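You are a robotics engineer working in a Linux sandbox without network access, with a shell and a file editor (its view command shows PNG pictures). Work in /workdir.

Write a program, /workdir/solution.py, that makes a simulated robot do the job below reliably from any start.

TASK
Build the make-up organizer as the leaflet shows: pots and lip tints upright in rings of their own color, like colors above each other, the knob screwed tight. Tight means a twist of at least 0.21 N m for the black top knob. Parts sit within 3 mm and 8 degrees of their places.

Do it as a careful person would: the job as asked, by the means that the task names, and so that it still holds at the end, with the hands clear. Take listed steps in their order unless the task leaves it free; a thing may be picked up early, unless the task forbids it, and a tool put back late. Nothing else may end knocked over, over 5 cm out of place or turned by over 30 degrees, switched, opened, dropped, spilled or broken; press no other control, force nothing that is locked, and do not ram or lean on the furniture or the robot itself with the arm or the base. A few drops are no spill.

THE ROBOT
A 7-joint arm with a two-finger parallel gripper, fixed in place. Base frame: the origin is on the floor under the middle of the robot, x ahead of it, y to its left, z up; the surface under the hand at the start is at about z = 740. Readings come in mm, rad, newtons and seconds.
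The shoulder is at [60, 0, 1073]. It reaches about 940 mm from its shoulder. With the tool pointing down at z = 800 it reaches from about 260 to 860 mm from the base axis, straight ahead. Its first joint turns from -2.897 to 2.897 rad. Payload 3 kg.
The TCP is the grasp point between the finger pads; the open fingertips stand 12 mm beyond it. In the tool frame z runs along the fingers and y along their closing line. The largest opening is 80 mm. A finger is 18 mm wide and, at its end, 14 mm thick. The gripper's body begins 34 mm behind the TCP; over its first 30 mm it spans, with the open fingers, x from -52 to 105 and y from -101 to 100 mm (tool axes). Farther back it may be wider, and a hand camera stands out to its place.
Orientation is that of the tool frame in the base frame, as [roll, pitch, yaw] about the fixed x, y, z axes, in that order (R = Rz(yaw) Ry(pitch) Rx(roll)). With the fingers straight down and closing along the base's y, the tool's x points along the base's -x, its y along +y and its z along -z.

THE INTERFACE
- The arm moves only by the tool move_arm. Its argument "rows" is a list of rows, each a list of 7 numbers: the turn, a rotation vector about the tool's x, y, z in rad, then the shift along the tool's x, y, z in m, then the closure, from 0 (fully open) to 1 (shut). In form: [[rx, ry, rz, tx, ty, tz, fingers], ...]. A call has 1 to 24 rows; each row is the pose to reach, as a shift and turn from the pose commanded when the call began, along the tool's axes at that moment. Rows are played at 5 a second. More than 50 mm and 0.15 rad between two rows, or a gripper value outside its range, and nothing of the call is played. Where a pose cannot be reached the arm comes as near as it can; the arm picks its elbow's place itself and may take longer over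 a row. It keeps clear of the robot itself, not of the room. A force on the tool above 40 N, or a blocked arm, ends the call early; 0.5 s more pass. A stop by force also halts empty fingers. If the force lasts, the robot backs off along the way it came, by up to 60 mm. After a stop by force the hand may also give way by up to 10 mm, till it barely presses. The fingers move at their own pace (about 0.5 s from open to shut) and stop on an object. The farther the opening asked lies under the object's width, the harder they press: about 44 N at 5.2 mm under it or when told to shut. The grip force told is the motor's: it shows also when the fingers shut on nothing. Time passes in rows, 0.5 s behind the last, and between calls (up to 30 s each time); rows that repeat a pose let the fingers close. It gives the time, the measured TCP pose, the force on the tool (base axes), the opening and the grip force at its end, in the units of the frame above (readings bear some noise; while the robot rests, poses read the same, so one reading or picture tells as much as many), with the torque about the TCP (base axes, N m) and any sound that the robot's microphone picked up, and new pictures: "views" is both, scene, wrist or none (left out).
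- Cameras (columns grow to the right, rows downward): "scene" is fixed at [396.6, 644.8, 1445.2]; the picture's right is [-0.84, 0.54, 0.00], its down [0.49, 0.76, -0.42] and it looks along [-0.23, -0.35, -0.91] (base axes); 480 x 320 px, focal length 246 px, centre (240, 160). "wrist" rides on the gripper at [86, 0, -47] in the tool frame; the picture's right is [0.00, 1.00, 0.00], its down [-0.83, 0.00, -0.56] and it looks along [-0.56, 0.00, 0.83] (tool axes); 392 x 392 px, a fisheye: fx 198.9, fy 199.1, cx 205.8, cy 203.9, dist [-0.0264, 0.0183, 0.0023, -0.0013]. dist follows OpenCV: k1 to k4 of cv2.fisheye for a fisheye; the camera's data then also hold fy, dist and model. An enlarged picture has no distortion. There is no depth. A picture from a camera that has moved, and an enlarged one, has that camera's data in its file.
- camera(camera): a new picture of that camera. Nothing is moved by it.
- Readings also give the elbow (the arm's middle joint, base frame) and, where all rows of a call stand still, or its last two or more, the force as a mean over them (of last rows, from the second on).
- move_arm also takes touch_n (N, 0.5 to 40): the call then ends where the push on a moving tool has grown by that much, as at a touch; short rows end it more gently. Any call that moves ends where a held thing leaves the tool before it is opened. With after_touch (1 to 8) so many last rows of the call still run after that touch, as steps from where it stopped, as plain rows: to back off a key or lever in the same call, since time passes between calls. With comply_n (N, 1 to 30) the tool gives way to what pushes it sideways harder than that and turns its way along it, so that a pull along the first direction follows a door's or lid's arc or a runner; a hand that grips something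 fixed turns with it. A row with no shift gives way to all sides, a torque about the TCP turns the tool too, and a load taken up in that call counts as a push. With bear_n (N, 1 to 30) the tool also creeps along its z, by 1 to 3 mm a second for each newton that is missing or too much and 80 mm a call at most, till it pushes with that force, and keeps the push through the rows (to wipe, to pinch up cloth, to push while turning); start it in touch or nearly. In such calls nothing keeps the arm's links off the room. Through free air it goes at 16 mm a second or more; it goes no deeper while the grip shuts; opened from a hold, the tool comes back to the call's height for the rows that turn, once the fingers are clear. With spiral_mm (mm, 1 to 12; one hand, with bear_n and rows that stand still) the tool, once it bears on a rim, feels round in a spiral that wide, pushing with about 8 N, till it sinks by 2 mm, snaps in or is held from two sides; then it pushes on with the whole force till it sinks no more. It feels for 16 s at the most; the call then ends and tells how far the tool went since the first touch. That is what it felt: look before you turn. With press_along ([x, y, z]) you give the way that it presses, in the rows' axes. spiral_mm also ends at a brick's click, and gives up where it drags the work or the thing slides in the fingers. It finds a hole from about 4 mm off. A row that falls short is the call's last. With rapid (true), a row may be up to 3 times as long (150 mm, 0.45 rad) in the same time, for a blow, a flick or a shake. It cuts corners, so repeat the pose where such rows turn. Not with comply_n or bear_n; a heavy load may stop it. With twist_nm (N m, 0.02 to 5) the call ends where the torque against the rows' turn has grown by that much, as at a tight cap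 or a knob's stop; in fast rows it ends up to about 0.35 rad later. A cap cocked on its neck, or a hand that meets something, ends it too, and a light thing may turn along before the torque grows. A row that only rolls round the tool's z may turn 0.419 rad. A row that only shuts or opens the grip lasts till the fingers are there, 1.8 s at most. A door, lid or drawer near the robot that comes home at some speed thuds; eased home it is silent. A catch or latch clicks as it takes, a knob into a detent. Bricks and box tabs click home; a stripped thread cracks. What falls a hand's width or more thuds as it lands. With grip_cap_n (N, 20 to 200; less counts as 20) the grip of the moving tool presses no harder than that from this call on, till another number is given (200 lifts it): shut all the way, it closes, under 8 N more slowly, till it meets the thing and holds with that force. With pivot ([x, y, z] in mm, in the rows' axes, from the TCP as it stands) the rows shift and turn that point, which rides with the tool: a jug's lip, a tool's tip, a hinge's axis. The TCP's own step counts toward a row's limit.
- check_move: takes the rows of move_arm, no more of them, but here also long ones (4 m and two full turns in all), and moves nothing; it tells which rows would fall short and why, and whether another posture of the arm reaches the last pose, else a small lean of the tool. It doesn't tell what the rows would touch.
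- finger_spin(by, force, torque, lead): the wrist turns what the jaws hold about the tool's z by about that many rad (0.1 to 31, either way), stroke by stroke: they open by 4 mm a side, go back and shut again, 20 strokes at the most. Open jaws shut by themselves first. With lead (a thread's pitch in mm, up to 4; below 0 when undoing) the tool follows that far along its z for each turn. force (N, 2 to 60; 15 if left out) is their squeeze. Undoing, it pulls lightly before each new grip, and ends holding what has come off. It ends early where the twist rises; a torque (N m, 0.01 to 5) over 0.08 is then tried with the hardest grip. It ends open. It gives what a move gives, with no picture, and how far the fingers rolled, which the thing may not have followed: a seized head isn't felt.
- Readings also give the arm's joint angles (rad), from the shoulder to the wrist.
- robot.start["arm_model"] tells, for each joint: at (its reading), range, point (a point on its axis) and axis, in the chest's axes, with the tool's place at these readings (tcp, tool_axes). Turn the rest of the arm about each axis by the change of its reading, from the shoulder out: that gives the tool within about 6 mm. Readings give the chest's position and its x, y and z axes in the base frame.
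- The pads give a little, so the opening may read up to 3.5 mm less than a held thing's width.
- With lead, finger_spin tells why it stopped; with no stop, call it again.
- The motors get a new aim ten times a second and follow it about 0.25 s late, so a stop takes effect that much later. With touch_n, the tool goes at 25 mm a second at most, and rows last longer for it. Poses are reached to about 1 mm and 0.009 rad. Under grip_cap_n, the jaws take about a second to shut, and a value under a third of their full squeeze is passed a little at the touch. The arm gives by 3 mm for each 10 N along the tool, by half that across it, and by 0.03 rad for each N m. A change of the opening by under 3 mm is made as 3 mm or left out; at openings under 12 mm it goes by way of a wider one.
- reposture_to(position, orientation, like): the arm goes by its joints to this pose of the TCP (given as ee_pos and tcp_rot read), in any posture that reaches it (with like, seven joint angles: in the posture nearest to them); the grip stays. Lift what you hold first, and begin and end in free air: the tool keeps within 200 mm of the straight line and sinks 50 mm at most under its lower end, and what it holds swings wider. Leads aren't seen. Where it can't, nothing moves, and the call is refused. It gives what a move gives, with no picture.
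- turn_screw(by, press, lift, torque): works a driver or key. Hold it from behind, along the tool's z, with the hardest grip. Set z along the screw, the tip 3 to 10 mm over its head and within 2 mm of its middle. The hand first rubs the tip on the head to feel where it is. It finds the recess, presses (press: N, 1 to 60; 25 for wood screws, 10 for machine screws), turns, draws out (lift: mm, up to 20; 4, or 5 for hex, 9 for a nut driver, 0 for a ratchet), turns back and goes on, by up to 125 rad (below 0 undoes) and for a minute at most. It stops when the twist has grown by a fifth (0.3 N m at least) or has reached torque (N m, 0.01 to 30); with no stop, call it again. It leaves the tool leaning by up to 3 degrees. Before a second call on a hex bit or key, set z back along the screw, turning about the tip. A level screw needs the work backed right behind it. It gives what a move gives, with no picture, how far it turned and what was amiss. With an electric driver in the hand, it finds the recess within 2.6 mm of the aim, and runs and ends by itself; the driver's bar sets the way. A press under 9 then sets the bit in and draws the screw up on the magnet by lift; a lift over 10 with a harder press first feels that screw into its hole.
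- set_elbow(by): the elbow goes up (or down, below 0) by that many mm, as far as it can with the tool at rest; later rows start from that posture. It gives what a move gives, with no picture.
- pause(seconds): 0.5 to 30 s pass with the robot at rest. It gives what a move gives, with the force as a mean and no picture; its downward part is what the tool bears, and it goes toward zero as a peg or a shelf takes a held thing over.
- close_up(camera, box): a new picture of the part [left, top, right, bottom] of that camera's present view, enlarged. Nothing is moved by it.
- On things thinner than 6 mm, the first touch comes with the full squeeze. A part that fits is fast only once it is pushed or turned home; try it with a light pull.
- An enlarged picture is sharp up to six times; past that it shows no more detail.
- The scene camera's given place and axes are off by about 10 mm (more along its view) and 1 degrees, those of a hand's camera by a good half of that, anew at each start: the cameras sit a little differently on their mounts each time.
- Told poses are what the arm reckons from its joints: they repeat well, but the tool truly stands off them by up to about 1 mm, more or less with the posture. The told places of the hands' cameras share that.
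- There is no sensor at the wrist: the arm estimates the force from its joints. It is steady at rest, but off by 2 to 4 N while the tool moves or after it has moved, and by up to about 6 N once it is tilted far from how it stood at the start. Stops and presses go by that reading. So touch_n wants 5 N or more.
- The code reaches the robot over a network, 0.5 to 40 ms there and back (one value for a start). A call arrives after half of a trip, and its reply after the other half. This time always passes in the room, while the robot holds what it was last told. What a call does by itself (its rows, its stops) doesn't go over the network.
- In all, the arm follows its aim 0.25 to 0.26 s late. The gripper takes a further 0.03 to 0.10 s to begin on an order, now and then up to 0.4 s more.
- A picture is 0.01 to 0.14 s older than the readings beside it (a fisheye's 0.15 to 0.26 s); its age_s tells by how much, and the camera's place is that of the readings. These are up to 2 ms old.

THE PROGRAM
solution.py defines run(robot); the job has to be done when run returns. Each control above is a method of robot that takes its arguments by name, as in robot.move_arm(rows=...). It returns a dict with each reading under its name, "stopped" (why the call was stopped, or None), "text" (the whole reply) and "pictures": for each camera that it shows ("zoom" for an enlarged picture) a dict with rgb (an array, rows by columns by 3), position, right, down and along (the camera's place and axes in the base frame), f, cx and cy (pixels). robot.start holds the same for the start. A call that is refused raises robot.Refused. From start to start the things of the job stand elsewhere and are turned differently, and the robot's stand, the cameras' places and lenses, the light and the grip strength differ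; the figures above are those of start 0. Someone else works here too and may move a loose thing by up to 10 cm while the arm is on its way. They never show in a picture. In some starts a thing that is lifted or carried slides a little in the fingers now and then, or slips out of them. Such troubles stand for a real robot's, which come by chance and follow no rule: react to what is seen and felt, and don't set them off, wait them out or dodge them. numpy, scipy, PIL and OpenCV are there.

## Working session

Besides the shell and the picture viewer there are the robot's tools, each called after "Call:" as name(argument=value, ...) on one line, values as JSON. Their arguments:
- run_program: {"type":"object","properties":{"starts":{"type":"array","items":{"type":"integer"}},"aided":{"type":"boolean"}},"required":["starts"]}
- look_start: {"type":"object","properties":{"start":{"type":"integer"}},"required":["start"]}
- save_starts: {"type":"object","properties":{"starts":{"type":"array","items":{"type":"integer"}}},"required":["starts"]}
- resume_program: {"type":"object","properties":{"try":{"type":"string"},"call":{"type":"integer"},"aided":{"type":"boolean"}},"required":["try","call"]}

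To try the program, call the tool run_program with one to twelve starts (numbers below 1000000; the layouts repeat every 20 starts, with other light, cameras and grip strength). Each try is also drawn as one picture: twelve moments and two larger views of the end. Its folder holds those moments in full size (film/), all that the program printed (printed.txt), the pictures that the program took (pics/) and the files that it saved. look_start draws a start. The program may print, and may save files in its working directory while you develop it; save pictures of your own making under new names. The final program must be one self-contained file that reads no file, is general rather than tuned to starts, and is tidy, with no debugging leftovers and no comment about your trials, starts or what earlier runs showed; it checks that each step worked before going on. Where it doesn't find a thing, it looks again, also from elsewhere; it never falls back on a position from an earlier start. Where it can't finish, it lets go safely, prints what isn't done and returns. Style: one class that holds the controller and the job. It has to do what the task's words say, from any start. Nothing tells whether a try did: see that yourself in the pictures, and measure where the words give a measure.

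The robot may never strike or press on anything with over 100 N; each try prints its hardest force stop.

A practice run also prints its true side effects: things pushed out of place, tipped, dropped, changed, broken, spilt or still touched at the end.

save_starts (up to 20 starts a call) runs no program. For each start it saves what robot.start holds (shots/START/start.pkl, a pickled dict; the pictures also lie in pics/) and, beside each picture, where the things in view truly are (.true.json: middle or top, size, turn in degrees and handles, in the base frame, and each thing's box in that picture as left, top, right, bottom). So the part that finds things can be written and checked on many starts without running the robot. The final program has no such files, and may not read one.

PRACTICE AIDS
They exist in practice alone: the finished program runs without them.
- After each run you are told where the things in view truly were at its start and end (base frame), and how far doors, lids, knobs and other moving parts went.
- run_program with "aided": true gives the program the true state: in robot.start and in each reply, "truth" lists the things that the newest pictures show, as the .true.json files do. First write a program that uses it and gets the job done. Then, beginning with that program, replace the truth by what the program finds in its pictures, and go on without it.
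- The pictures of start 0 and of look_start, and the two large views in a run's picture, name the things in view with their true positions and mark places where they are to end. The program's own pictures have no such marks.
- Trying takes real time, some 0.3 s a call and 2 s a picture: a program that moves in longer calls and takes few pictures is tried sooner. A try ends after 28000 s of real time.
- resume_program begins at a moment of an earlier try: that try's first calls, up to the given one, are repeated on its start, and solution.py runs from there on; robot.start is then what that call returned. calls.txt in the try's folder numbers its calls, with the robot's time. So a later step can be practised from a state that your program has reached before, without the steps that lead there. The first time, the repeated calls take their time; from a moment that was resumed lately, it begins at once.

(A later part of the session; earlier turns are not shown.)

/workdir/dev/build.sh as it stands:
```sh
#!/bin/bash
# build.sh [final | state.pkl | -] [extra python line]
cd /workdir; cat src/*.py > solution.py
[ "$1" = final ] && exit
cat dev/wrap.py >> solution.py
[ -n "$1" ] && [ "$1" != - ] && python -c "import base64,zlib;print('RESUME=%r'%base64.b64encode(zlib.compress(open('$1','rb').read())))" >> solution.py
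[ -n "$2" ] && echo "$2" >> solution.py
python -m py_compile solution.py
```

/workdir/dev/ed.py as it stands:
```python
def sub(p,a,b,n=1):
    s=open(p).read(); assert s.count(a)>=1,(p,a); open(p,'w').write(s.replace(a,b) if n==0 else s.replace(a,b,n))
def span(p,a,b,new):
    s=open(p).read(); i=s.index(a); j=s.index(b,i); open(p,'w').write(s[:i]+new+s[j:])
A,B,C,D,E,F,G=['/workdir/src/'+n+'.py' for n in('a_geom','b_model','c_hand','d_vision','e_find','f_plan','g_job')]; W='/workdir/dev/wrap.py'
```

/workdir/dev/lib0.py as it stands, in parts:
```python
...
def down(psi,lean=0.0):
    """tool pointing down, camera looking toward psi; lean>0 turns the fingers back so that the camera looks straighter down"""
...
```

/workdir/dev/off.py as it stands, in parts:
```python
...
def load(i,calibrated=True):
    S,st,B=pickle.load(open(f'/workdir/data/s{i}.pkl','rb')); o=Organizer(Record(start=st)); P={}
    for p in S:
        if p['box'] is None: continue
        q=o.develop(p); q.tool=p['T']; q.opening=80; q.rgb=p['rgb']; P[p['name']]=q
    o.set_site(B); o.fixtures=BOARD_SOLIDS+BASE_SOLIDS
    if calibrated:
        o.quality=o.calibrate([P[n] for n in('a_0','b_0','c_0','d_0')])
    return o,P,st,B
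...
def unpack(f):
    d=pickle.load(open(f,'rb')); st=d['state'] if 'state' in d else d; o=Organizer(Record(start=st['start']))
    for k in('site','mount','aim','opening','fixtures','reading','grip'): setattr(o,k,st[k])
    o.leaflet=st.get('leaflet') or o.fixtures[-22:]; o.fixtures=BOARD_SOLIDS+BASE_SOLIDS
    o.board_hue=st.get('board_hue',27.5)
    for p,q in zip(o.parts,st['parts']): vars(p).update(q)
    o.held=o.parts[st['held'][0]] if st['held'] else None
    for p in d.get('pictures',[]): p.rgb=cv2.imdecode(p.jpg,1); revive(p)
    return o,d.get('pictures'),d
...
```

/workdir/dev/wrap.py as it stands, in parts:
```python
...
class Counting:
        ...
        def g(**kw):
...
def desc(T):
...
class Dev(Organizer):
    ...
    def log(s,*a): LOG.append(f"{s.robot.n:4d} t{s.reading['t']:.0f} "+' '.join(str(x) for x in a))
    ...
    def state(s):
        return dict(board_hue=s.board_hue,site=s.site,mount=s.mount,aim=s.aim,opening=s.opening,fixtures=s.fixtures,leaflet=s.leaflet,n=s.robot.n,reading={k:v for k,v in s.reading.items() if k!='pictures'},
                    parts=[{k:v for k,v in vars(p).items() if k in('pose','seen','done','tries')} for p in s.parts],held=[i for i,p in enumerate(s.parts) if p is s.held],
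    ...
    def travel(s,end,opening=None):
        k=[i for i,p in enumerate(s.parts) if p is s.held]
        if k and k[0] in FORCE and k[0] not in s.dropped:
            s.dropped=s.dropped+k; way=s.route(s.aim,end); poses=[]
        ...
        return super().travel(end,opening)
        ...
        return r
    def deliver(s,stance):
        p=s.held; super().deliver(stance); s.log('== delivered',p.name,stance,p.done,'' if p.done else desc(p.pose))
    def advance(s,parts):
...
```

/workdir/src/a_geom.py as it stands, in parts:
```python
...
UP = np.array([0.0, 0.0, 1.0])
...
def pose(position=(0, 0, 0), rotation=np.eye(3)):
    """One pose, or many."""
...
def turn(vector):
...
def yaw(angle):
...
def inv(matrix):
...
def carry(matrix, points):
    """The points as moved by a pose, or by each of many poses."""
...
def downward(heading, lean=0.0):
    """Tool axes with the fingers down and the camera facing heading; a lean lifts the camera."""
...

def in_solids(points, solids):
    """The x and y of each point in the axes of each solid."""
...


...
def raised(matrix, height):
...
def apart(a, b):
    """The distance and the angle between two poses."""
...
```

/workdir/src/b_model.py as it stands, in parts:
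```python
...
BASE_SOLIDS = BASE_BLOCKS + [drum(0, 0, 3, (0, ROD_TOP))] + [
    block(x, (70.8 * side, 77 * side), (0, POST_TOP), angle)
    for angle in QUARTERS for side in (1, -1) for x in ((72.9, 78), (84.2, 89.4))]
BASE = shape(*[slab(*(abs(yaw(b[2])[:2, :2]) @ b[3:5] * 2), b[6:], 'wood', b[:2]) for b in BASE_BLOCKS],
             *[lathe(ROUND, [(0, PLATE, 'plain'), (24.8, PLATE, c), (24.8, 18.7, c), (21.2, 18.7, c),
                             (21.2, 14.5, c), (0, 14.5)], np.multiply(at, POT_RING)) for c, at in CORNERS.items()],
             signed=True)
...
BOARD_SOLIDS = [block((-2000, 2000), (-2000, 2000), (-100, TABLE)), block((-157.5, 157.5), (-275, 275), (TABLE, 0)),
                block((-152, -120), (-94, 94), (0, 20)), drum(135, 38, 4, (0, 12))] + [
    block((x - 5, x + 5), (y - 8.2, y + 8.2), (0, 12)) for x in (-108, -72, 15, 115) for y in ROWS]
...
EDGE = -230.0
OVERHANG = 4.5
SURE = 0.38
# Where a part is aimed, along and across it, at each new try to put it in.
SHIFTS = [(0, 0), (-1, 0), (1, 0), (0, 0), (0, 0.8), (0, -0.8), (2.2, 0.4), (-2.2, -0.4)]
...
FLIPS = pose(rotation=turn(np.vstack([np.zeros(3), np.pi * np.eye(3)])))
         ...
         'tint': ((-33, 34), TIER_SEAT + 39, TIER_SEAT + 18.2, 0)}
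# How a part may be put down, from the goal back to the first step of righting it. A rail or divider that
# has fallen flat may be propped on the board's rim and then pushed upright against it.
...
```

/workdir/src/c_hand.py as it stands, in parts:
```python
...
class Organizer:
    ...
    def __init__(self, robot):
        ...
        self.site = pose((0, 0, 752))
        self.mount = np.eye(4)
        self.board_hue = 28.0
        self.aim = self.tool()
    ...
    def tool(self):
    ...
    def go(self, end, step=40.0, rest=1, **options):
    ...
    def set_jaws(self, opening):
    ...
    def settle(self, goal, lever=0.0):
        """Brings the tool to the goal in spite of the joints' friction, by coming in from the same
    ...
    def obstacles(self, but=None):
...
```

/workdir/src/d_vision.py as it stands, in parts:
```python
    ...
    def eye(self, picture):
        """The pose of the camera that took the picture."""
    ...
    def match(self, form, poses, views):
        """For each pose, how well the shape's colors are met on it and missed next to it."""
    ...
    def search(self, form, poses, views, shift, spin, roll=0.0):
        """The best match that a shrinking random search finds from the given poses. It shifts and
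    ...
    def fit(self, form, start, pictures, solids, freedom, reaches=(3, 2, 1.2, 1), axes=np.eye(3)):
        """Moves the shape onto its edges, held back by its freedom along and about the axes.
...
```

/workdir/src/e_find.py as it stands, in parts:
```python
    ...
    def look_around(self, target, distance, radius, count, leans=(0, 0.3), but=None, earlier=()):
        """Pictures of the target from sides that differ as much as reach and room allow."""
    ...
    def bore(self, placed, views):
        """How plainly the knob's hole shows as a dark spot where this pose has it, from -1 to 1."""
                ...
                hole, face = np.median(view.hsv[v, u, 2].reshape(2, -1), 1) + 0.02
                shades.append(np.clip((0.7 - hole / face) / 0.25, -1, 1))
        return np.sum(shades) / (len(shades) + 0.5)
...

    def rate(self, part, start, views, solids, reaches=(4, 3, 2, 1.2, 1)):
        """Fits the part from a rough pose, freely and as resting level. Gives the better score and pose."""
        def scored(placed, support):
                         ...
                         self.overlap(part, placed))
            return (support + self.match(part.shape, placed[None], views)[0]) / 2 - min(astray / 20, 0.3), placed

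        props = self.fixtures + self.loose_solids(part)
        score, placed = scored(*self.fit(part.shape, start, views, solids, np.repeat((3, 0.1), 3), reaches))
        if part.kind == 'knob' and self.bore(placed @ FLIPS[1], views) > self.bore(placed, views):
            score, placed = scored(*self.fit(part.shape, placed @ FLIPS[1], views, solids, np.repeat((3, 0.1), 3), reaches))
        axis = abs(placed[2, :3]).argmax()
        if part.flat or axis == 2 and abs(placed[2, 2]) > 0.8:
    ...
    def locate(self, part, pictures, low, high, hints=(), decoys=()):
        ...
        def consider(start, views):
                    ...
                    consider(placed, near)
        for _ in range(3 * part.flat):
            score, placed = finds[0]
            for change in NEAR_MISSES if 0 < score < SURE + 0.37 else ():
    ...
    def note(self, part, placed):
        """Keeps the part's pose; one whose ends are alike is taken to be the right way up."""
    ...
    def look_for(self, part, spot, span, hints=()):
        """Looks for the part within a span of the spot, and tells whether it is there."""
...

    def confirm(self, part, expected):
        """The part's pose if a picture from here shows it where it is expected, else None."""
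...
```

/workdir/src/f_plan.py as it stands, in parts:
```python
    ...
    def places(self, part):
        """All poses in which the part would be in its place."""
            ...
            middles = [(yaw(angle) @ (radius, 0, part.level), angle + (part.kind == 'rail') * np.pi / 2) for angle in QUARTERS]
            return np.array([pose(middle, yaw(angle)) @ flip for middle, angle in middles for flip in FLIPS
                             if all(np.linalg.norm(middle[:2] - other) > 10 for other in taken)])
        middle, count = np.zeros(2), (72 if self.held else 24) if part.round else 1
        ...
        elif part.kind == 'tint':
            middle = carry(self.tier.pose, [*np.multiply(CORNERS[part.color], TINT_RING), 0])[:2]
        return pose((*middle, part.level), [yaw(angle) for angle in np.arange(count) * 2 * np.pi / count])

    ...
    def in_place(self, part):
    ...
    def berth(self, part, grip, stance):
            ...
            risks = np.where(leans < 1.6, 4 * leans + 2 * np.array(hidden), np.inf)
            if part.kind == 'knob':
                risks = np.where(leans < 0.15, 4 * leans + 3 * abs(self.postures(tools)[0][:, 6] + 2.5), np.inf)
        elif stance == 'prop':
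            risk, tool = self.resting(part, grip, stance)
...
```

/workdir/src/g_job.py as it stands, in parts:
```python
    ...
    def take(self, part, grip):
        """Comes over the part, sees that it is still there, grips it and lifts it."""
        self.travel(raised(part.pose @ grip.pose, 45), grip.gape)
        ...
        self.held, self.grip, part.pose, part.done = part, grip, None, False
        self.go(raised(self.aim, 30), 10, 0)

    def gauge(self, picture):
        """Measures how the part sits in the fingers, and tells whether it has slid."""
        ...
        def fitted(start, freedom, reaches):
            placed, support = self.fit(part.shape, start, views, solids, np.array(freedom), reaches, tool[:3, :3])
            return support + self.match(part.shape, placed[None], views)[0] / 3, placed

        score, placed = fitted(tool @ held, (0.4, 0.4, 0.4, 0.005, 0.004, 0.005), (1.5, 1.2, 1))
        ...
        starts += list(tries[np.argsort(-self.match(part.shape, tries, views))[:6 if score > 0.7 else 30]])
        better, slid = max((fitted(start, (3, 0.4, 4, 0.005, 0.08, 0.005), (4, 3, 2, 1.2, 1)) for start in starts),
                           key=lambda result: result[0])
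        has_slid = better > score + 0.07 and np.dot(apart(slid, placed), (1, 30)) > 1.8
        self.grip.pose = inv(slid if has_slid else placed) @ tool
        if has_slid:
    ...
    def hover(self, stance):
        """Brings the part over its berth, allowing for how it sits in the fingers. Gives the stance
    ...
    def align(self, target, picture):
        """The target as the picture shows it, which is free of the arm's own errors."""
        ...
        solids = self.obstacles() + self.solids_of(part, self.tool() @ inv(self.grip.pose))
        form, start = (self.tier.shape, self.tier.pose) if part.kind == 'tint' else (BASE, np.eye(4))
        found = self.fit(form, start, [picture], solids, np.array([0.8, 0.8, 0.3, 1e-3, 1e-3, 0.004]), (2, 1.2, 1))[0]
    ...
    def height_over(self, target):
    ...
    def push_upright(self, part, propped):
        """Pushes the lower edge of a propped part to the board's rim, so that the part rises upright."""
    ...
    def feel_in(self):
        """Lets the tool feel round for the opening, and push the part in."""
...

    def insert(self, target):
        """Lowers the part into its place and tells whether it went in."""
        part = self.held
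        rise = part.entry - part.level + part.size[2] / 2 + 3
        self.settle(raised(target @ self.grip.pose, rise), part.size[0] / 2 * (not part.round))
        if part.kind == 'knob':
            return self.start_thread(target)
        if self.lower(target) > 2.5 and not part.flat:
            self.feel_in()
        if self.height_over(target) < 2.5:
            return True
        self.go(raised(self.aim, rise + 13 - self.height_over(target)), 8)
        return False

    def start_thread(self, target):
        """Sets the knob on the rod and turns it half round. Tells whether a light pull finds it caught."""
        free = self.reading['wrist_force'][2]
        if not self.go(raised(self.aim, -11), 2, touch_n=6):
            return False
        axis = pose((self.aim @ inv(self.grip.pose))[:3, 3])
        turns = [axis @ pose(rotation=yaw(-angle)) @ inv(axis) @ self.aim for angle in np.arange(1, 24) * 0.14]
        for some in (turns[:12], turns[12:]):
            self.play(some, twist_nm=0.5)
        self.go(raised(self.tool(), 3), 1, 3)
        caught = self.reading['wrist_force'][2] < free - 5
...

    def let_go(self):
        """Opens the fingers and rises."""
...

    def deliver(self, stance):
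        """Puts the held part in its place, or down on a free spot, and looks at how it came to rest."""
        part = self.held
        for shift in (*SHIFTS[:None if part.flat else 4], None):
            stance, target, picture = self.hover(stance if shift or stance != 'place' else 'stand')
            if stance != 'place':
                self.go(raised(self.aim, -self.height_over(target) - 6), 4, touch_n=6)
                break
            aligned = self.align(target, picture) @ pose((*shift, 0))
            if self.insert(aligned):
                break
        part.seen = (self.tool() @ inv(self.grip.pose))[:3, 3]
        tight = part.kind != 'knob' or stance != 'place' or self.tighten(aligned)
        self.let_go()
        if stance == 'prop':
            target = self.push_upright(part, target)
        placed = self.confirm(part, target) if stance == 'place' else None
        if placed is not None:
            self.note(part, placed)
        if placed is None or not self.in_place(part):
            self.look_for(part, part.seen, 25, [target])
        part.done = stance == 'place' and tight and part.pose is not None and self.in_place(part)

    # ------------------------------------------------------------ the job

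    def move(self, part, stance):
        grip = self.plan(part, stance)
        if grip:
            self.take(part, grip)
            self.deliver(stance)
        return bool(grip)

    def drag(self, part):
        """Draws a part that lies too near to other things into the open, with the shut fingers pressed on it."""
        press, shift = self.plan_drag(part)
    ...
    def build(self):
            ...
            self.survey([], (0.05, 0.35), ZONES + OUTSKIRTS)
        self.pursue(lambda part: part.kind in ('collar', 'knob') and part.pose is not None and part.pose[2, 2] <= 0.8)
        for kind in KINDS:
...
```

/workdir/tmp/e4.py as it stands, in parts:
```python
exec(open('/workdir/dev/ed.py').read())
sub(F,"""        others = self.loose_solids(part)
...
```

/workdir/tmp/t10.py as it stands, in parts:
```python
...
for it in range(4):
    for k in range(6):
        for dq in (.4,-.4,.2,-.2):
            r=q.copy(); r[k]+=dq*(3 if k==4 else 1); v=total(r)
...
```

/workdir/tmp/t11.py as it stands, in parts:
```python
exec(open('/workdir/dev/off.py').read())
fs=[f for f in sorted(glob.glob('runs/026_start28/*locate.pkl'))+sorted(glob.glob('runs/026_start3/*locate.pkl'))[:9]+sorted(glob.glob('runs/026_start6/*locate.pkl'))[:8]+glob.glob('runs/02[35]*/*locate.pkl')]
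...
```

```bash
cd /workdir && cp -r src tmp/src_026 && python - <<'E'
exec(open('/workdir/dev/ed.py').read())
# base tracking
sub(A,"def in_solids(","""def slid(solids, matrix):
    \"\"\"The solids as moved by a level shift and turn.\"\"\"
    return [[*carry(matrix, [x, y, 0])[:2], angle + np.arctan2(matrix[1, 0], matrix[0, 0]), *rest]
            for x, y, angle, *rest in solids]


def in_solids(""")
sub(G,"better, slid = max(","better, shifted = max(")
sub(G,"apart(slid, placed)","apart(shifted, placed)")
sub(G,"inv(slid if has_slid else placed)","inv(shifted if has_slid else placed)")
sub(C,"self.mount = np.eye(4)\n","self.base, self.mount = np.eye(4), np.eye(4)\n")
sub(B,"OVERHANG = 4.5\n","OVERHANG = 4.5\nTHREAD = 6.3\n")
sub(F,"""            return np.array([pose(middle, yaw(angle)) @ flip for middle, angle in middles for flip in FLIPS
                             if all(np.linalg.norm(middle[:2] - other) > 10 for other in taken)])""",
"""            places = [self.base @ pose(middle, yaw(angle)) @ flip for middle, angle in middles for flip in FLIPS]
            return np.array([place for place in places if all(np.linalg.norm(place[:2, 3] - other) > 10 for other in taken)])""")
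sub(F,"carry(self.tier.pose, [*np.multiply","carry(inv(self.base) @ self.tier.pose, [*np.multiply")
sub(F,"return pose((*middle, part.level), [yaw","return self.base @ pose((*middle, part.level), [yaw")
span(F,"            if part.kind == 'knob':\n                risks","        elif stance == 'prop'","")
sub(E,"    def confirm(self","""    def landmark(self):
        \"\"\"The shape and pose of what shows best where the organizer stands.\"\"\"
        return (self.tier.shape, self.tier.pose) if self.tier.done else (BASE, self.base)

    def track_base(self):
        \"\"\"Measures how far the base has slid on the board, and takes all that stands in it along.\"\"\"
        form, start = self.landmark()
        views = self.views(self.look_around(start[:3, 3], 270, 110, 3, (-0.3, -0.1)), [])
        if not views:
            return
        fits = []
        for rough in (start, self.search(form, start[None], views, (8, 8, 0), (0, 0, 0.12))[1]):
            solids = slid(self.obstacles(self.held), rough @ inv(start))
            fits.append(self.fit(form, rough, views, solids, np.array([2, 2, 0.02, 1e-4, 1e-4, 0.03]), (4, 3, 2, 1.2, 1)))
        found, support = max(fits, key=lambda result: result[1])
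        if support > SURE and np.dot(apart(found, start), (1, 50)) > 1:
            slide = found @ inv(start)
            self.base = slide @ self.base
            self.fixtures = BOARD_SOLIDS + slid(BASE_SOLIDS, self.base)
            for part in self.parts:
                if part.done:
                    self.note(part, slide @ part.pose)

    def confirm(self""")
sub(G,"form, start = (self.tier.shape, self.tier.pose) if part.kind == 'tint' else (BASE, np.eye(4))","form, start = self.landmark()")
# knob orientation
sub(E,"np.clip((0.7 - hole / face) / 0.25, -1, 1)","np.clip((0.83 - hole / face) / 0.15, -1, 1)")
span(E,"        if part.kind == 'knob' and self.bore(","        axis = abs(","")
sub(E,"""            return (support + self.match(part.shape, placed[None], views)[0]) / 2 - min(astray / 20, 0.3), placed
""","""            score = (support + self.match(part.shape, placed[None], views)[0]) / 2 - min(astray / 20, 0.3)
            return score + (0.1 * self.bore(placed, views) if part.kind == 'knob' else 0), placed
""")
sub(E,"""        for _ in range(3 * part.flat):
""","""        if part.kind in SQUAT and finds[0][0] > 0:
            middle = finds[0][1][:3, 3]
            for rotation in (*FLIPS[:2, :3, :3], *turns @ turn([np.pi / 2, 0, 0])):
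                consider(pose(middle, rotation), views)
        for _ in range(3 * part.flat):
""")
sub(B,"# How a part may be put down","# The kinds that look much the same however they lie.\nSQUAT = ('collar', 'knob')\n# How a part may be put down")
sub(G,"part.kind in ('collar', 'knob') and part.pose","part.kind in SQUAT and part.pose")
# knob handling
sub(G,"""Comes over the part, sees that it is still there, grips it and lifts it.""","""Comes over the part, sees that it is still there, and grips it.""")
sub(G,"""        self.go(raised(self.aim, 30), 10, 0)

    def gauge""","""
    def lift(self, height):
        \"\"\"Lifts the held part, and tells whether it came along. A knob stays if its thread has caught.\"\"\"
        if self.held.kind == 'knob' and self.go(raised(self.aim, 8), 2, 0, touch_n=8):
            return False
        self.go(raised(self.aim, height), 9, 0)
        return True

    def gauge""")
span(G,"    def insert(self","    def let_go","""    def insert(self, target):
        \"\"\"Lowers the part into its place, or the knob onto its thread, and tells whether it went in.\"\"\"
        part = self.held
        rise = part.entry - part.level + part.size[2] / 2 + 3
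        self.settle(raised(target @ self.grip.pose, rise), part.size[0] / 2 * (not part.round))
        seat = raised(target, THREAD * (part.kind == 'knob'))
        if self.lower(seat) > 2.5 and not part.flat:
            self.feel_in()
        return self.height_over(seat) < 2.5 or not self.lift(rise + 13 - self.height_over(target))

    def tighten(self):
        \"\"\"Grips the knob anew on its axis and screws it down. Tells whether it is tight.\"\"\"
        middle, self.held = self.held.seen, None
        self.set_jaws(self.grip.width + 10)
        untwist = np.clip(self.reading['joint angles'][6] + 1.4, -2.8, 2.8)
        self.settle(pose(middle + 7 * UP, downward(np.arctan2(-self.aim[0, 1], self.aim[1, 1]) + untwist)))
        for _ in range(5):
            self.reading = self.robot.finger_spin(by=31, force=25, torque=0.33, lead=1.25)
            self.aim, self.opening = self.tool(), self.reading['opening']
            if 'torque' in (self.reading['stopped'] or '') and self.reading['fingers rolled'] < 1:
                return True
        return False

""")
span(G,"    def deliver(self","    # ------------------------------------------------------------ the job","""    def deliver(self, stance):
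        \"\"\"Puts the held part in its place, or down on a free spot.\"\"\"
        for count, shift in enumerate((*SHIFTS[:None if self.held.flat else 4], None)):
            if count == 3:
                self.track_base()
            stance, target, picture = self.hover(stance if shift or stance != 'place' else 'stand')
            if stance != 'place':
                self.go(raised(self.aim, -self.height_over(target) - 6), 4, touch_n=6)
                break
            if self.insert(self.align(target, picture) @ pose((*shift, 0))):
                break
        self.leave(stance, target)

    def leave(self, stance, target):
        \"\"\"Lets go of the part where it has arrived, and looks at how it came to rest.\"\"\"
        part = self.held
        part.seen = (self.tool() @ inv(self.grip.pose))[:3, 3]
        screwed = part.kind == 'knob' and stance == 'place'
        firm = not screwed or self.tighten()
        self.let_go()
        if screwed:
            self.track_base()
            target = self.places(part)[0]
        if stance == 'prop':
            target = self.push_upright(part, target)
        placed = self.confirm(part, target) if stance == 'place' else None
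        if placed is not None:
            self.note(part, placed)
        if placed is None or not self.in_place(part):
            self.look_for(part, part.seen, 25, [target])
        part.done = stance == 'place' and firm and part.pose is not None and self.in_place(part)

""")
sub(G,"""            self.take(part, grip)
            self.deliver(stance)
""","""            self.take(part, grip)
            if self.lift(30):
                self.deliver(stance)
            else:
                self.leave('place', None)
""")
# dev wrapper
span(W,"    def start_thread","    def rate(","""    def track_base(s):
        a=s.base; super().track_base(); s.log('track_base',[round(f[2],2) for f in s.fits[-2:]],desc(s.fits[-1][1]),'->',desc(s.base))
    def lift(s,h):
        r=super().lift(h)
        if not r: s.log('STUCK',s.reading['wrist_force'])
        return r
    def lower(s,T):
        s.pending=s.robot.n; return super().lower(T)
""")
sub(W,"""    def deliver(s,stance):
        p=s.held; super().deliver(stance);""","""    def leave(s,stance,T):
        p=s.held; super().leave(stance,T);""")
sub(W,"return dict(board_hue","return dict(base=s.base,board_hue")
sub(W,"o.fixtures=BOARD_SOLIDS+BASE_SOLIDS","o.base=st.get('base',np.eye(4)); o.fixtures=BOARD_SOLIDS+slid(BASE_SOLIDS,o.base)")
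sub('/workdir/dev/off.py',"o.leaflet=st.get('leaflet') or o.fixtures[-22:]; o.fixtures=BOARD_SOLIDS+BASE_SOLIDS","o.leaflet=st.get('leaflet') or o.fixtures[-22:]; o.base=st.get('base',np.eye(4)); o.fixtures=BOARD_SOLIDS+slid(BASE_SOLIDS,o.base)")
E
python tmp/t11.py | head -14; ls runs/026_start6/04[23]*state.pkl runs/026_start28/009*state.pkl
```

```text
026_start28/0119 0.82 [  38. -449.   -1.] [-0.  0. -1.] [0.83 0.52 0.86 0.74 0.53 0.  ] 1.5
026_start28/0142 0.7 [ -81. -457.    3.] [-0.86  0.51 -0.  ] [ 0.54  0.65  0.62  0.4   0.63 -0.1 ] 2.3
026_start28/0158 0.7 [ -81. -457.    3.] [-0.87  0.5  -0.  ] [ 0.62  0.68  0.    0.39  0.59 -0.57] 1.9
026_start28/0168 0.68 [ -81. -456.    3.] [-0.86  0.51  0.  ] [ 0.6   0.62  0.    0.3   0.58 -0.69] 2.0
026_start28/0517 0.71 [ -44. -449.    3.] [-0.48  0.88  0.  ] [ 0.63  0.62  0.24  0.31  0.52 -0.67] 1.9
026_start28/0543 0.79 [ -41. -446.   -1.] [ 0.  0. -1.] [0.7  0.59 0.86 0.68 0.64 0.  ] 1.9
026_start28/0567 0.72 [ -38. -366.    3.] [-0.86  0.51 -0.  ] [ 0.55  0.62  0.62  0.41  0.63 -0.11] 6.5
026_start28/0583 0.64 [ -38. -367.    3.] [ 0.86 -0.51 -0.  ] [ 0.63  0.55  0.    0.61  0.54 -0.53] 8.8
026_start28/0594 0.61 [ -38. -366.    3.] [-0.86  0.51 -0.  ] [0.5  0.56 0.13 0.51 0.63 0.  ] 3.5
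026_start28/0618 0.78 [ -44. -356.   -1.] [ 0. -0. -1.] [0.8  0.48 0.86 0.68 0.51 0.  ] 2.7
026_start28/0643 0.7 [ -38. -367.    3.] [-0.86  0.51 -0.  ] [ 0.5   0.62  0.67  0.37  0.64 -0.42] 2.9
026_start3/0105 0.62 [124. -46.  11.] [-0. -0.  1.] [ 0.69  0.54  0.    0.3   0.59 -0.86] 5.0
026_start3/0556 0.67 [  41. -223.   11.] [-0.  0.  1.] [ 0.73  0.51  0.    0.28  0.55 -0.64] 1.2
026_start3/0629 0.7 [  41. -222.   11.] [ 0. -0.  1.] [ 0.73  0.54  0.    0.26  0.6  -0.71] 1.4
runs/026_start28/0093_state.pkl
runs/026_start6/0428_state.pkl
```

```bash
cd /workdir && dev/build.sh runs/026_start6/0428_state.pkl "TROUBLES=3; WALL=2000; LIMIT=260"
```

```text
(no output)
```

Call:
resume_program(try="026_start6", call=428, aided=true)

```text
start 6: the program ran to its end; ended at 1429 s after 228 calls; force stops 0; side effects: none; picture: runs/027_start6/film.png
truly, at the start (base frame, mm): long side rail middle [226.0, 651.0, 767.0], turned 45.0 degrees; white divider middle [117.0, 541.0, 775.0], turned 45.0 degrees; long side rail middle [251.0, 626.0, 767.0], turned 45.0 degrees; white divider middle [141.0, 516.0, 775.0], turned 45.0 degrees; long side rail middle [276.0, 601.0, 767.0], turned 45.0 degrees; white divider middle [166.0, 491.0, 775.0], turned 45.0 degrees; long side rail middle [300.0, 576.0, 767.0], turned 45.0 degrees; white divider middle [191.0, 467.0, 775.0], turned 45.0 degrees; red blush pot middle [512.0, 174.0, 762.0], turned -153.0 degrees; pink blush pot middle [376.0, 242.0, 768.0], turned -45.0 degrees; orange blush pot middle [428.0, 116.0, 762.0], turned 80.0 degrees; purple blush pot middle [442.0, 286.0, 768.0], turned 46.0 degrees; round upper tier middle [549.0, 352.0, 763.0], turned 45.0 degrees; brass collar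 middle [408.0, 583.0, 759.0], turned 66.0 degrees; red lip tint middle [244.0, 350.0, 787.0], turned -45.0 degrees; pink lip tint middle [286.0, 243.0, 775.0], turned -165.0 degrees
truly, at the end (base frame, mm): long side rail middle [300.0, 370.0, 781.0], turned -45.0 degrees; white divider middle [328.0, 457.0, 789.0], turned -45.0 degrees; long side rail middle [414.0, 370.0, 781.0], turned 45.0 degrees; white divider middle [327.0, 398.0, 789.0], turned -135.0 degrees; long side rail middle [415.0, 485.0, 781.0], turned -45.0 degrees; white divider middle [387.0, 397.0, 789.0], turned -45.0 degrees; long side rail middle [300.0, 486.0, 781.0], turned 45.0 degrees; white divider middle [388.0, 459.0, 789.0], turned 45.0 degrees; red blush pot middle [358.0, 368.0, 782.0], turned -19.0 degrees; pink blush pot middle [417.0, 429.0, 782.0], turned -76.0 degrees; orange blush pot middle [357.0, 488.0, 782.0], turned 116.0 degrees; purple blush pot middle [298.0, 428.0, 782.0], turned -134.0 degrees; round upper tier middle [357.0, 429.0, 829.0], turned -45.0 degrees; brass collar middle [357.0, 429.0, 847.0], turned 72.0 degrees; red lip tint middle [357.0, 383.0, 857.0], turned -45.0 degrees; pink lip tint middle [403.0, 429.0, 857.0], turned -170.0 degrees
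Trying again: the purple tint slipped out of the fingers.
The organizer is built.
calls 656 sim 1429s wall 759s in calls 677s; missed 0 slid 2 fail 0
```

```bash
cd /workdir && sed -E 's/ +/ /g' runs/027_start6/log.txt | cut -c1-175
```

```text
 429 t837 PLAN black knob place risk 7.0 w30 at [-0. -0. 6.] lean -0.00 head 165 1.7s
 431 t843 confirm black knob ok sup 0.68 match 0.50 d [ 0. 0.6 -0. ] -9
 434 t847 took 29.1 
 438 t854 gauge SLID sup 0.27 d [-0.2 -0. -2.2] [ -1. -24. 0.] wide 0.64 [-0.2 -0. -2.2] [ -1. -24. 0.] TRUE[-1.6 0.9 45.8] tilt 0/1
 440 t856 gauge sup 0.67 d [-0. -0.1 0. ] [-1. -0. -0.] wide 0.65 [-0.3 -0.1 0.2] [-1. -6. -0.] TRUE[-2.5 0.8 42.9] tilt 0/1
 440 t856 hover place [ 0. 0. 113.] lean 0.03 head 165
 440 t856 align sup 0.73 [-0.2 -0.1 0.4] [-0. 0. 1.]
 443 t861 settle 3 [ 0.2 0.2 -0.5] [-1. 1. 6.]
 444 t863 height [-0.1 0. 0.1] F [ 1. -1.8 0.9] M [0.08 0.13 0.06]
 448 t870 settle 3 [-0.4 -0.7 0.2] [ 2. 1. -4.]
 [449 finger_spin] None | None | ([357.3, 427.1, 874.5], '0]]; fingers rolled: 19.548; strokes: 7')
 [450 finger_spin] None | None | ([357.3, 427.9, 873.0], '0]]; fingers rolled: 15.708; strokes: 6')
 [451 finger_spin] the twist at the wrist rose to the torque asked for | None | ([357.4, 428.1, 872.5], '0]]; fingers rolled: 4.119; strokes: 4; stopped: the twist at the wris
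 [452 finger_spin] the twist at the wrist rose to the torque asked for | None | ([357.2, 427.8, 872.5], '0]]; fingers rolled: 0.035; strokes: 2; stopped: the twist at the wris
 464 t1068 track_base [np.float64(0.69), np.float64(0.68)] [ 0.5 0.4 77.4] ax[-0. -0. 1.] yaw-0.3 -> [0. 0. 0.] ax[0. 0. 1.] yaw0.0
 465 t1068 confirm black knob ok sup 0.72 match 0.28 d [-0.6 0.4 0. ] -6
 465 t1068 == delivered black knob place True 
 468 t1068 PLAN red tint place risk 5.9 w19 at [-0. -0. 9.3] lean 0.00 head 30 5.9s
 471 t1083 confirm red tint ok sup 0.71 match 0.57 d [0.5 0.2 0. ] 2
 474 t1088 took 18.8 
 477 t1092 gauge sup 0.52 d [-0.4 0.1 -0.2] [ 0. -1. -0.] wide 0.54 [-0.9 0.2 0. ] [ 0. -12. 0.] TRUE[ 0.6 -0.1 -1. ] tilt 1/0
 477 t1092 hover place [-31. -31. 105.] lean -0.00 head 30
 477 t1092 align sup 0.50 [-0.4 0.4 0.3] [ 0. 0. -6.]
 480 t1098 settle 3 [-0.1 -0.9 -0.3] [-3. -0. 0.]
 481 t1100 height [ 0. -0.2 -0.1] F [ 0.1 -0.1 2.2] M [-0.11 0.2 -0.05]
 484 t1102 confirm red tint ok sup 0.66 match 0.13 d [-0.9 -0.4 0. ] 0
 484 t1102 == delivered red tint place True 
 486 t1102 PLAN purple tint place risk 5.8 w19 at [0. 0. 9.3] lean -0.00 head 90 6.5s
 489 t1115 confirm purple tint ok sup 0.80 match 0.74 d [-0.1 0.3 0. ] 0
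 492 t1119 took 18.8 
 [494 move_arm] stopped in row 6: the held thing left the tool; the commanded pose is now the measured one | None | 
 494 t1122 !! TROUBLE RuntimeError('the purple tint slipped out of the fingers')
 506 t1143 locate purple tint 0.56 [-85.8 119.6 9.7] ax[0.96 0.28 0. ] yaw105.9 4.6s
 516 t1163 locate purple tint 0.58 [-85.7 119.6 11.2] ax[0.96 0.27 0.01] yaw105.5 2.4s
 518 t1163 PLAN pink tint place risk 6.1 w19 at [-4. 0. 13.8] lean 0.28 head -0 7.4s
 522 t1186 confirm pink tint ok sup 0.81 match 0.65 d [-0.4 0. 0. ] 1
 525 t1190 took 18.8 
 528 t1197 gauge sup 0.75 d [-0. 0.1 -0.1] [-0. -3. -0.] wide 0.76 [ 0.2 0.1 -0.3] [-1. -9. -0.] TRUE[ 0.5 0.4 -1.2] tilt 0/0
 528 t1197 hover place [ 33. -31. 105.] lean 0.28 head -5
 528 t1197 align sup 0.63 [-0.4 -0.4 0.2] [ 0. -0. -6.]
 531 t1202 settle 3 [-0.1 0.2 -0.1] [-1. -0. 6.]
 532 t1204 height [ 0.7 -0.5 -0. ] F [-0.4 0.5 5.4] M [-0.16 0.35 0.07]
 535 t1207 confirm pink tint ok sup 0.76 match 0.46 d [ 0.5 -0.9 0. ] 0
 535 t1207 == delivered pink tint place True 
 538 t1207 PLAN orange tint place risk 6.2 w19 at [-1.2 0. 11.7] lean 0.14 head -15 7.1s
 542 t1221 confirm orange tint ok sup 0.81 match 0.61 d [-0.2 0.2 0. ] 1
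 545 t1226 took 18.8 
 549 t1233 gauge sup 0.65 d [-0.2 0.1 0.2] [ 2. -0. 0.] wide 0.65 [-0.4 0.1 0.3] [2. 1. 0.] TRUE[ 26.5 -32. 42.5] tilt 0/0
 549 t1233 hover place [ 32. 33. 105.] lean 0.14 head 0
 549 t1233 align sup 0.63 [ 0.3 -0.3 -0.1] [ 0. 0. -8.]
 551 t1237 settle 2 [ 0.2 0.1 -0.3] [ 5. -3. 0.]
 552 t1238 height [ 0. -0.2 0.5] F [-0.8 -2.3 3.1] M [ 0.12 0.12 -0.07]
 555 t1242 confirm orange tint ok sup 0.71 match 0.61 d [ 0.5 -0.7 0. ] 0
 555 t1242 == delivered orange tint place True 
 555 t1242 PLAN purple tint stand none 0.8s
 555 t1242 PLAN purple tint lie none 0.8s
 555 t1242 PLAN purple tint upend none 0.8s
 556 t1242 plan_drag [-85.7 119.6 32.8] ax[ 0. 0. -1.] yaw-90.0 [-60. -0.45 0. ] 1.2s
 575 t1284 locate purple tint 0.65 [-104. 106.5 10.2] ax[0.99 0.16 0. ] yaw99.4 0.9s
 575 t1284 DRAG purple tint True [-104. 106.5 10.2] ax[0.99 0.16 0. ] yaw99.4
 575 t1284 PLAN purple tint stand none 0.6s
 576 t1284 PLAN purple tint lie risk 9.9 w19 at [-2.3 0. 8.3] lean -0.12 head 9 1.3s
 579 t1294 confirm purple tint ok sup 0.62 match 0.63 d [ 0.8 0.5 -0. ] 3
 582 t1298 took 18.2 
 587 t1311 gauge sup 0.74 d [-0.1 -0.3 -0.2] [1. 2. 6.] wide 0.74 [-0.3 -0.3 -0.1] [1. 2. 6.] 
 587 t1311 hover lie [ 42. -225. 9.] lean -0.12 head 150
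 587 t1311 height [ 0.6 0.2 19.3] F [ 0.8 -0.4 -0.3] M [-0.03 0.13 -0.02]
 599 t1330 locate purple tint 0.7 [ 43.8 -225.3 9.8] ax[-0.86 0.51 -0. ] yaw-120.6 0.8s
 599 t1330 == delivered purple tint lie False [ 43.8 -225.3 9.8] ax[-0.86 0.51 -0. ] yaw-120.6
 600 t1330 PLAN purple tint stand risk 6.6 w19 at [-25.5 -0. 8. ] lean 0.00 head -31 1.7s
 603 t1338 confirm purple tint ok sup 0.81 match 0.52 d [0.2 0. 0. ] -2
 606 t1342 took 17.7 
 610 t1351 gauge sup 0.79 d [-0.3 0.2 -0.8] [-0. -1. 2.] wide 0.80 [-0.8 0.2 -0.6] [-0. -4. 2.] 
 610 t1351 hover stand [ 42. -225. 35.] lean 1.57 head -90
 610 t1351 height [ 0.6 -0.8 19.4] F [ 2.8 -0.6 2.2] M [-0.59 -0.34 0.23]
 625 t1374 locate purple tint 0.77 [ 42. -226.6 35.1] ax[ 0. -0. 1.] yaw-164.4 1.0s
 625 t1374 == delivered purple tint stand False [ 42. -226.6 35.1] ax[ 0. -0. 1.] yaw-164.4
 626 t1374 PLAN purple tint place risk 5.5 w19 at [ 0. -0. 9.3] lean -0.00 head -15 3.4s
 629 t1385 confirm purple tint ok sup 0.80 match 0.58 d [-0. 0. 0.] 1
 632 t1389 took 18.8 
 636 t1396 gauge SLID sup 0.57 d [-4.7 0.2 3.5] [ 2. -24. 0.] wide 0.57 [-0.3 0.1 -0.3] [ 3. -15. 0.] TRUE[-39.2 -0.6 35.3] tilt 0/1
 638 t1399 gauge sup 0.52 d [ 0.3 -0. 0.4] [-2. 4. -0.] wide 0.56 [-0.5 0. 0.9] [-1. 41. 0.] TRUE[-45.1 -0.4 37.3] tilt 0/0
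 638 t1399 hover place [-31. 32. 105.] lean 0.03 head -45
 638 t1399 align sup 0.52 [-0.1 0.2 0.4] [-0. -0. -5.]
 640 t1403 settle 2 [ 0.2 0. -0.2] [ 3. -0. 7.]
 641 t1404 height [0.4 0.2 9.8] F [-0.1 -0.9 2. ] M [-0.16 0.05 0. ]
 642 t1405 height [0.4 0.2 9.8] F [-0.3 -0.4 1. ] M [-0.23 0.06 -0.07]
 [643 move_arm] stopped in row 2: it sank and bears again, or is held from two sides; the commanded pose is now the measured one | None | ([312.5, 429.1, 864.9], '0]]; stopped
 643 t1412 height [ 3.3 -2.8 -4.1] F [-0.1 -0.6 1. ] M [-0.06 0.07 -0.03]
 646 t1415 confirm purple tint ok sup 0.72 match 0.19 d [0.3 0.7 0. ] 2
 646 t1415 == delivered purple tint place True 
 656 t1429 rate black knob 0.52 [ -0.1 -0.2 113.7] ax[-0.01 0.01 1. ] yaw-1.8
 656 t1429 rate red tint 0.6 [-32.1 -31.6 105.8] ax[0. 0. 1.] yaw-24.7
 656 t1429 rate purple tint 0.69 [-31.2 33. 105.8] ax[0. 0. 1.] yaw166.1
 656 t1429 rate pink tint 0.66 [ 32.9 -31.9 105.7] ax[0.01 0. 1. ] yaw150.2
 656 t1429 rate orange tint 0.74 [ 33. 32.1 105.8] ax[ 0.01 -0. 1. ] yaw5.7
```

View /workdir/runs/027_start6/film.png

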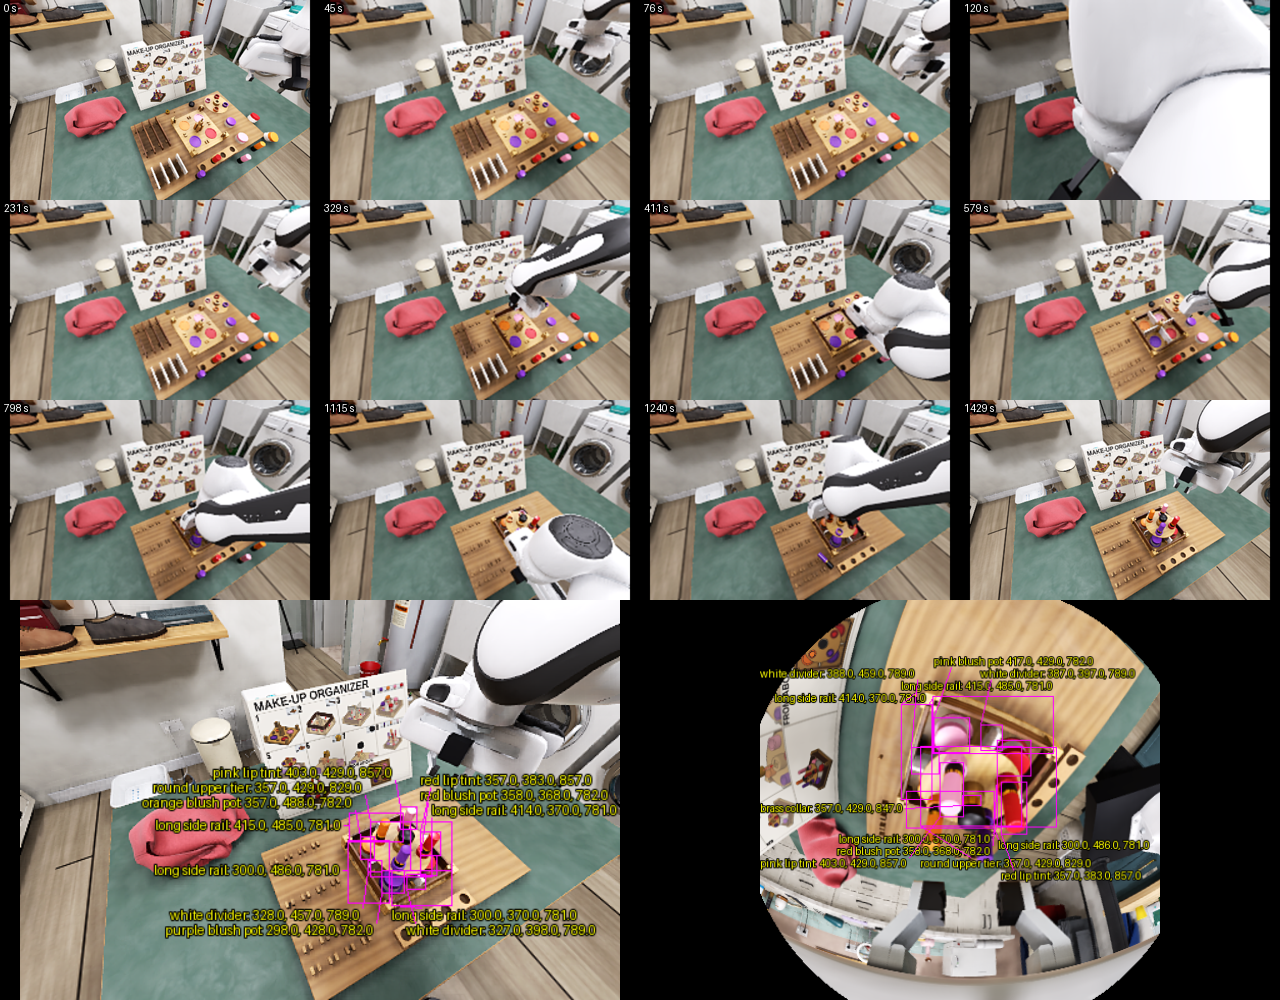

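```bash
cd /workdir && python - <<'E'
exec(open('/workdir/dev/ed.py').read())
sub(G,"""            return support + self.match(part.shape, placed[None], views)[0] / 3, placed
""","""            aside = np.linalg.norm((placed @ self.grip.settled - tool)[:2, 3])
            return support + self.match(part.shape, placed[None], views)[0] / 3 - np.clip(aside - 1.5, 0, 4) * 0.03, placed
""")
sub(W,"        if k and k[0] in FORCE and","        if k and k[0] in s.force and")
sub(W,"    if st:\n        for k in","""    g=np.random.default_rng(int(abs(robot.start['pictures']['scene']['position'][0])*100)) if not st else None
    o.force=FORCE if isinstance(FORCE,list) else [int(g.choice(c)) for c in FORCE]
    if st:
        for k in""")
open('/workdir/dev/lg.sh','w').write('''#!/bin/bash
# lg.sh NNN [from [to]] : the unusual lines of the logs
for d in /workdir/runs/$1*; do echo "== ${d##*/}"; python - $d/log.txt ${2:-0} ${3:-99999} <<'P'
import sys,re
n=0
for l in open(sys.argv[1]):
    l=re.sub(r' +',' ',l.strip()).replace('walnut ','').replace('white ','').replace('-0. ','0 ').replace('-0.]','0]').replace('[ ','[').replace(' ]',']').replace('np.float64','')
    k=int(re.match(r'\\[?(\\d+)',l)[1])
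    if not int(sys.argv[2])<=k<=int(sys.argv[3]): continue
    if re.search(r'confirm .* ok sup 0\\.[5-9]|hover|settle|== deliv.*True|PLAN .* place risk|calibrate 0.[6-9]|leaflet|took|holders|spot_base|reposture|PLAN .* none|finger_spin|DRAG|held thing left',l): continue
    if re.search(r' align sup 0\\.[4-9]',l) or re.search(r'gauge sup 0\\.[5-9]',l): continue
    if re.search(r' (locate|rate) .* 0\\.[5-9]\\d* ',l): continue
    m=re.search(r'height \\[(\\S+) (\\S+) (\\S+?)\\]',l)
    if m and (abs(float(m[3]))<1.5 or 18<float(m[3])<21): continue
    l=re.sub(r' wide .*?\\] \\[.*?\\]| F \\[.*| \\d+\\.\\ds$| t\\d+(?= )|; the commanded.*','',l); l=re.sub(r'(\\.\\d)\\d{6,}',r'\\1',l)
    print(l[:150])
P
done
''')
E
dev/build.sh - "TROUBLES=8; WALL=9000; LIMIT=1500; FORCE=([0,1,2,3],[4,5,6,7],[8,12,13,14,15,16])"
```

```text
(no output)
```

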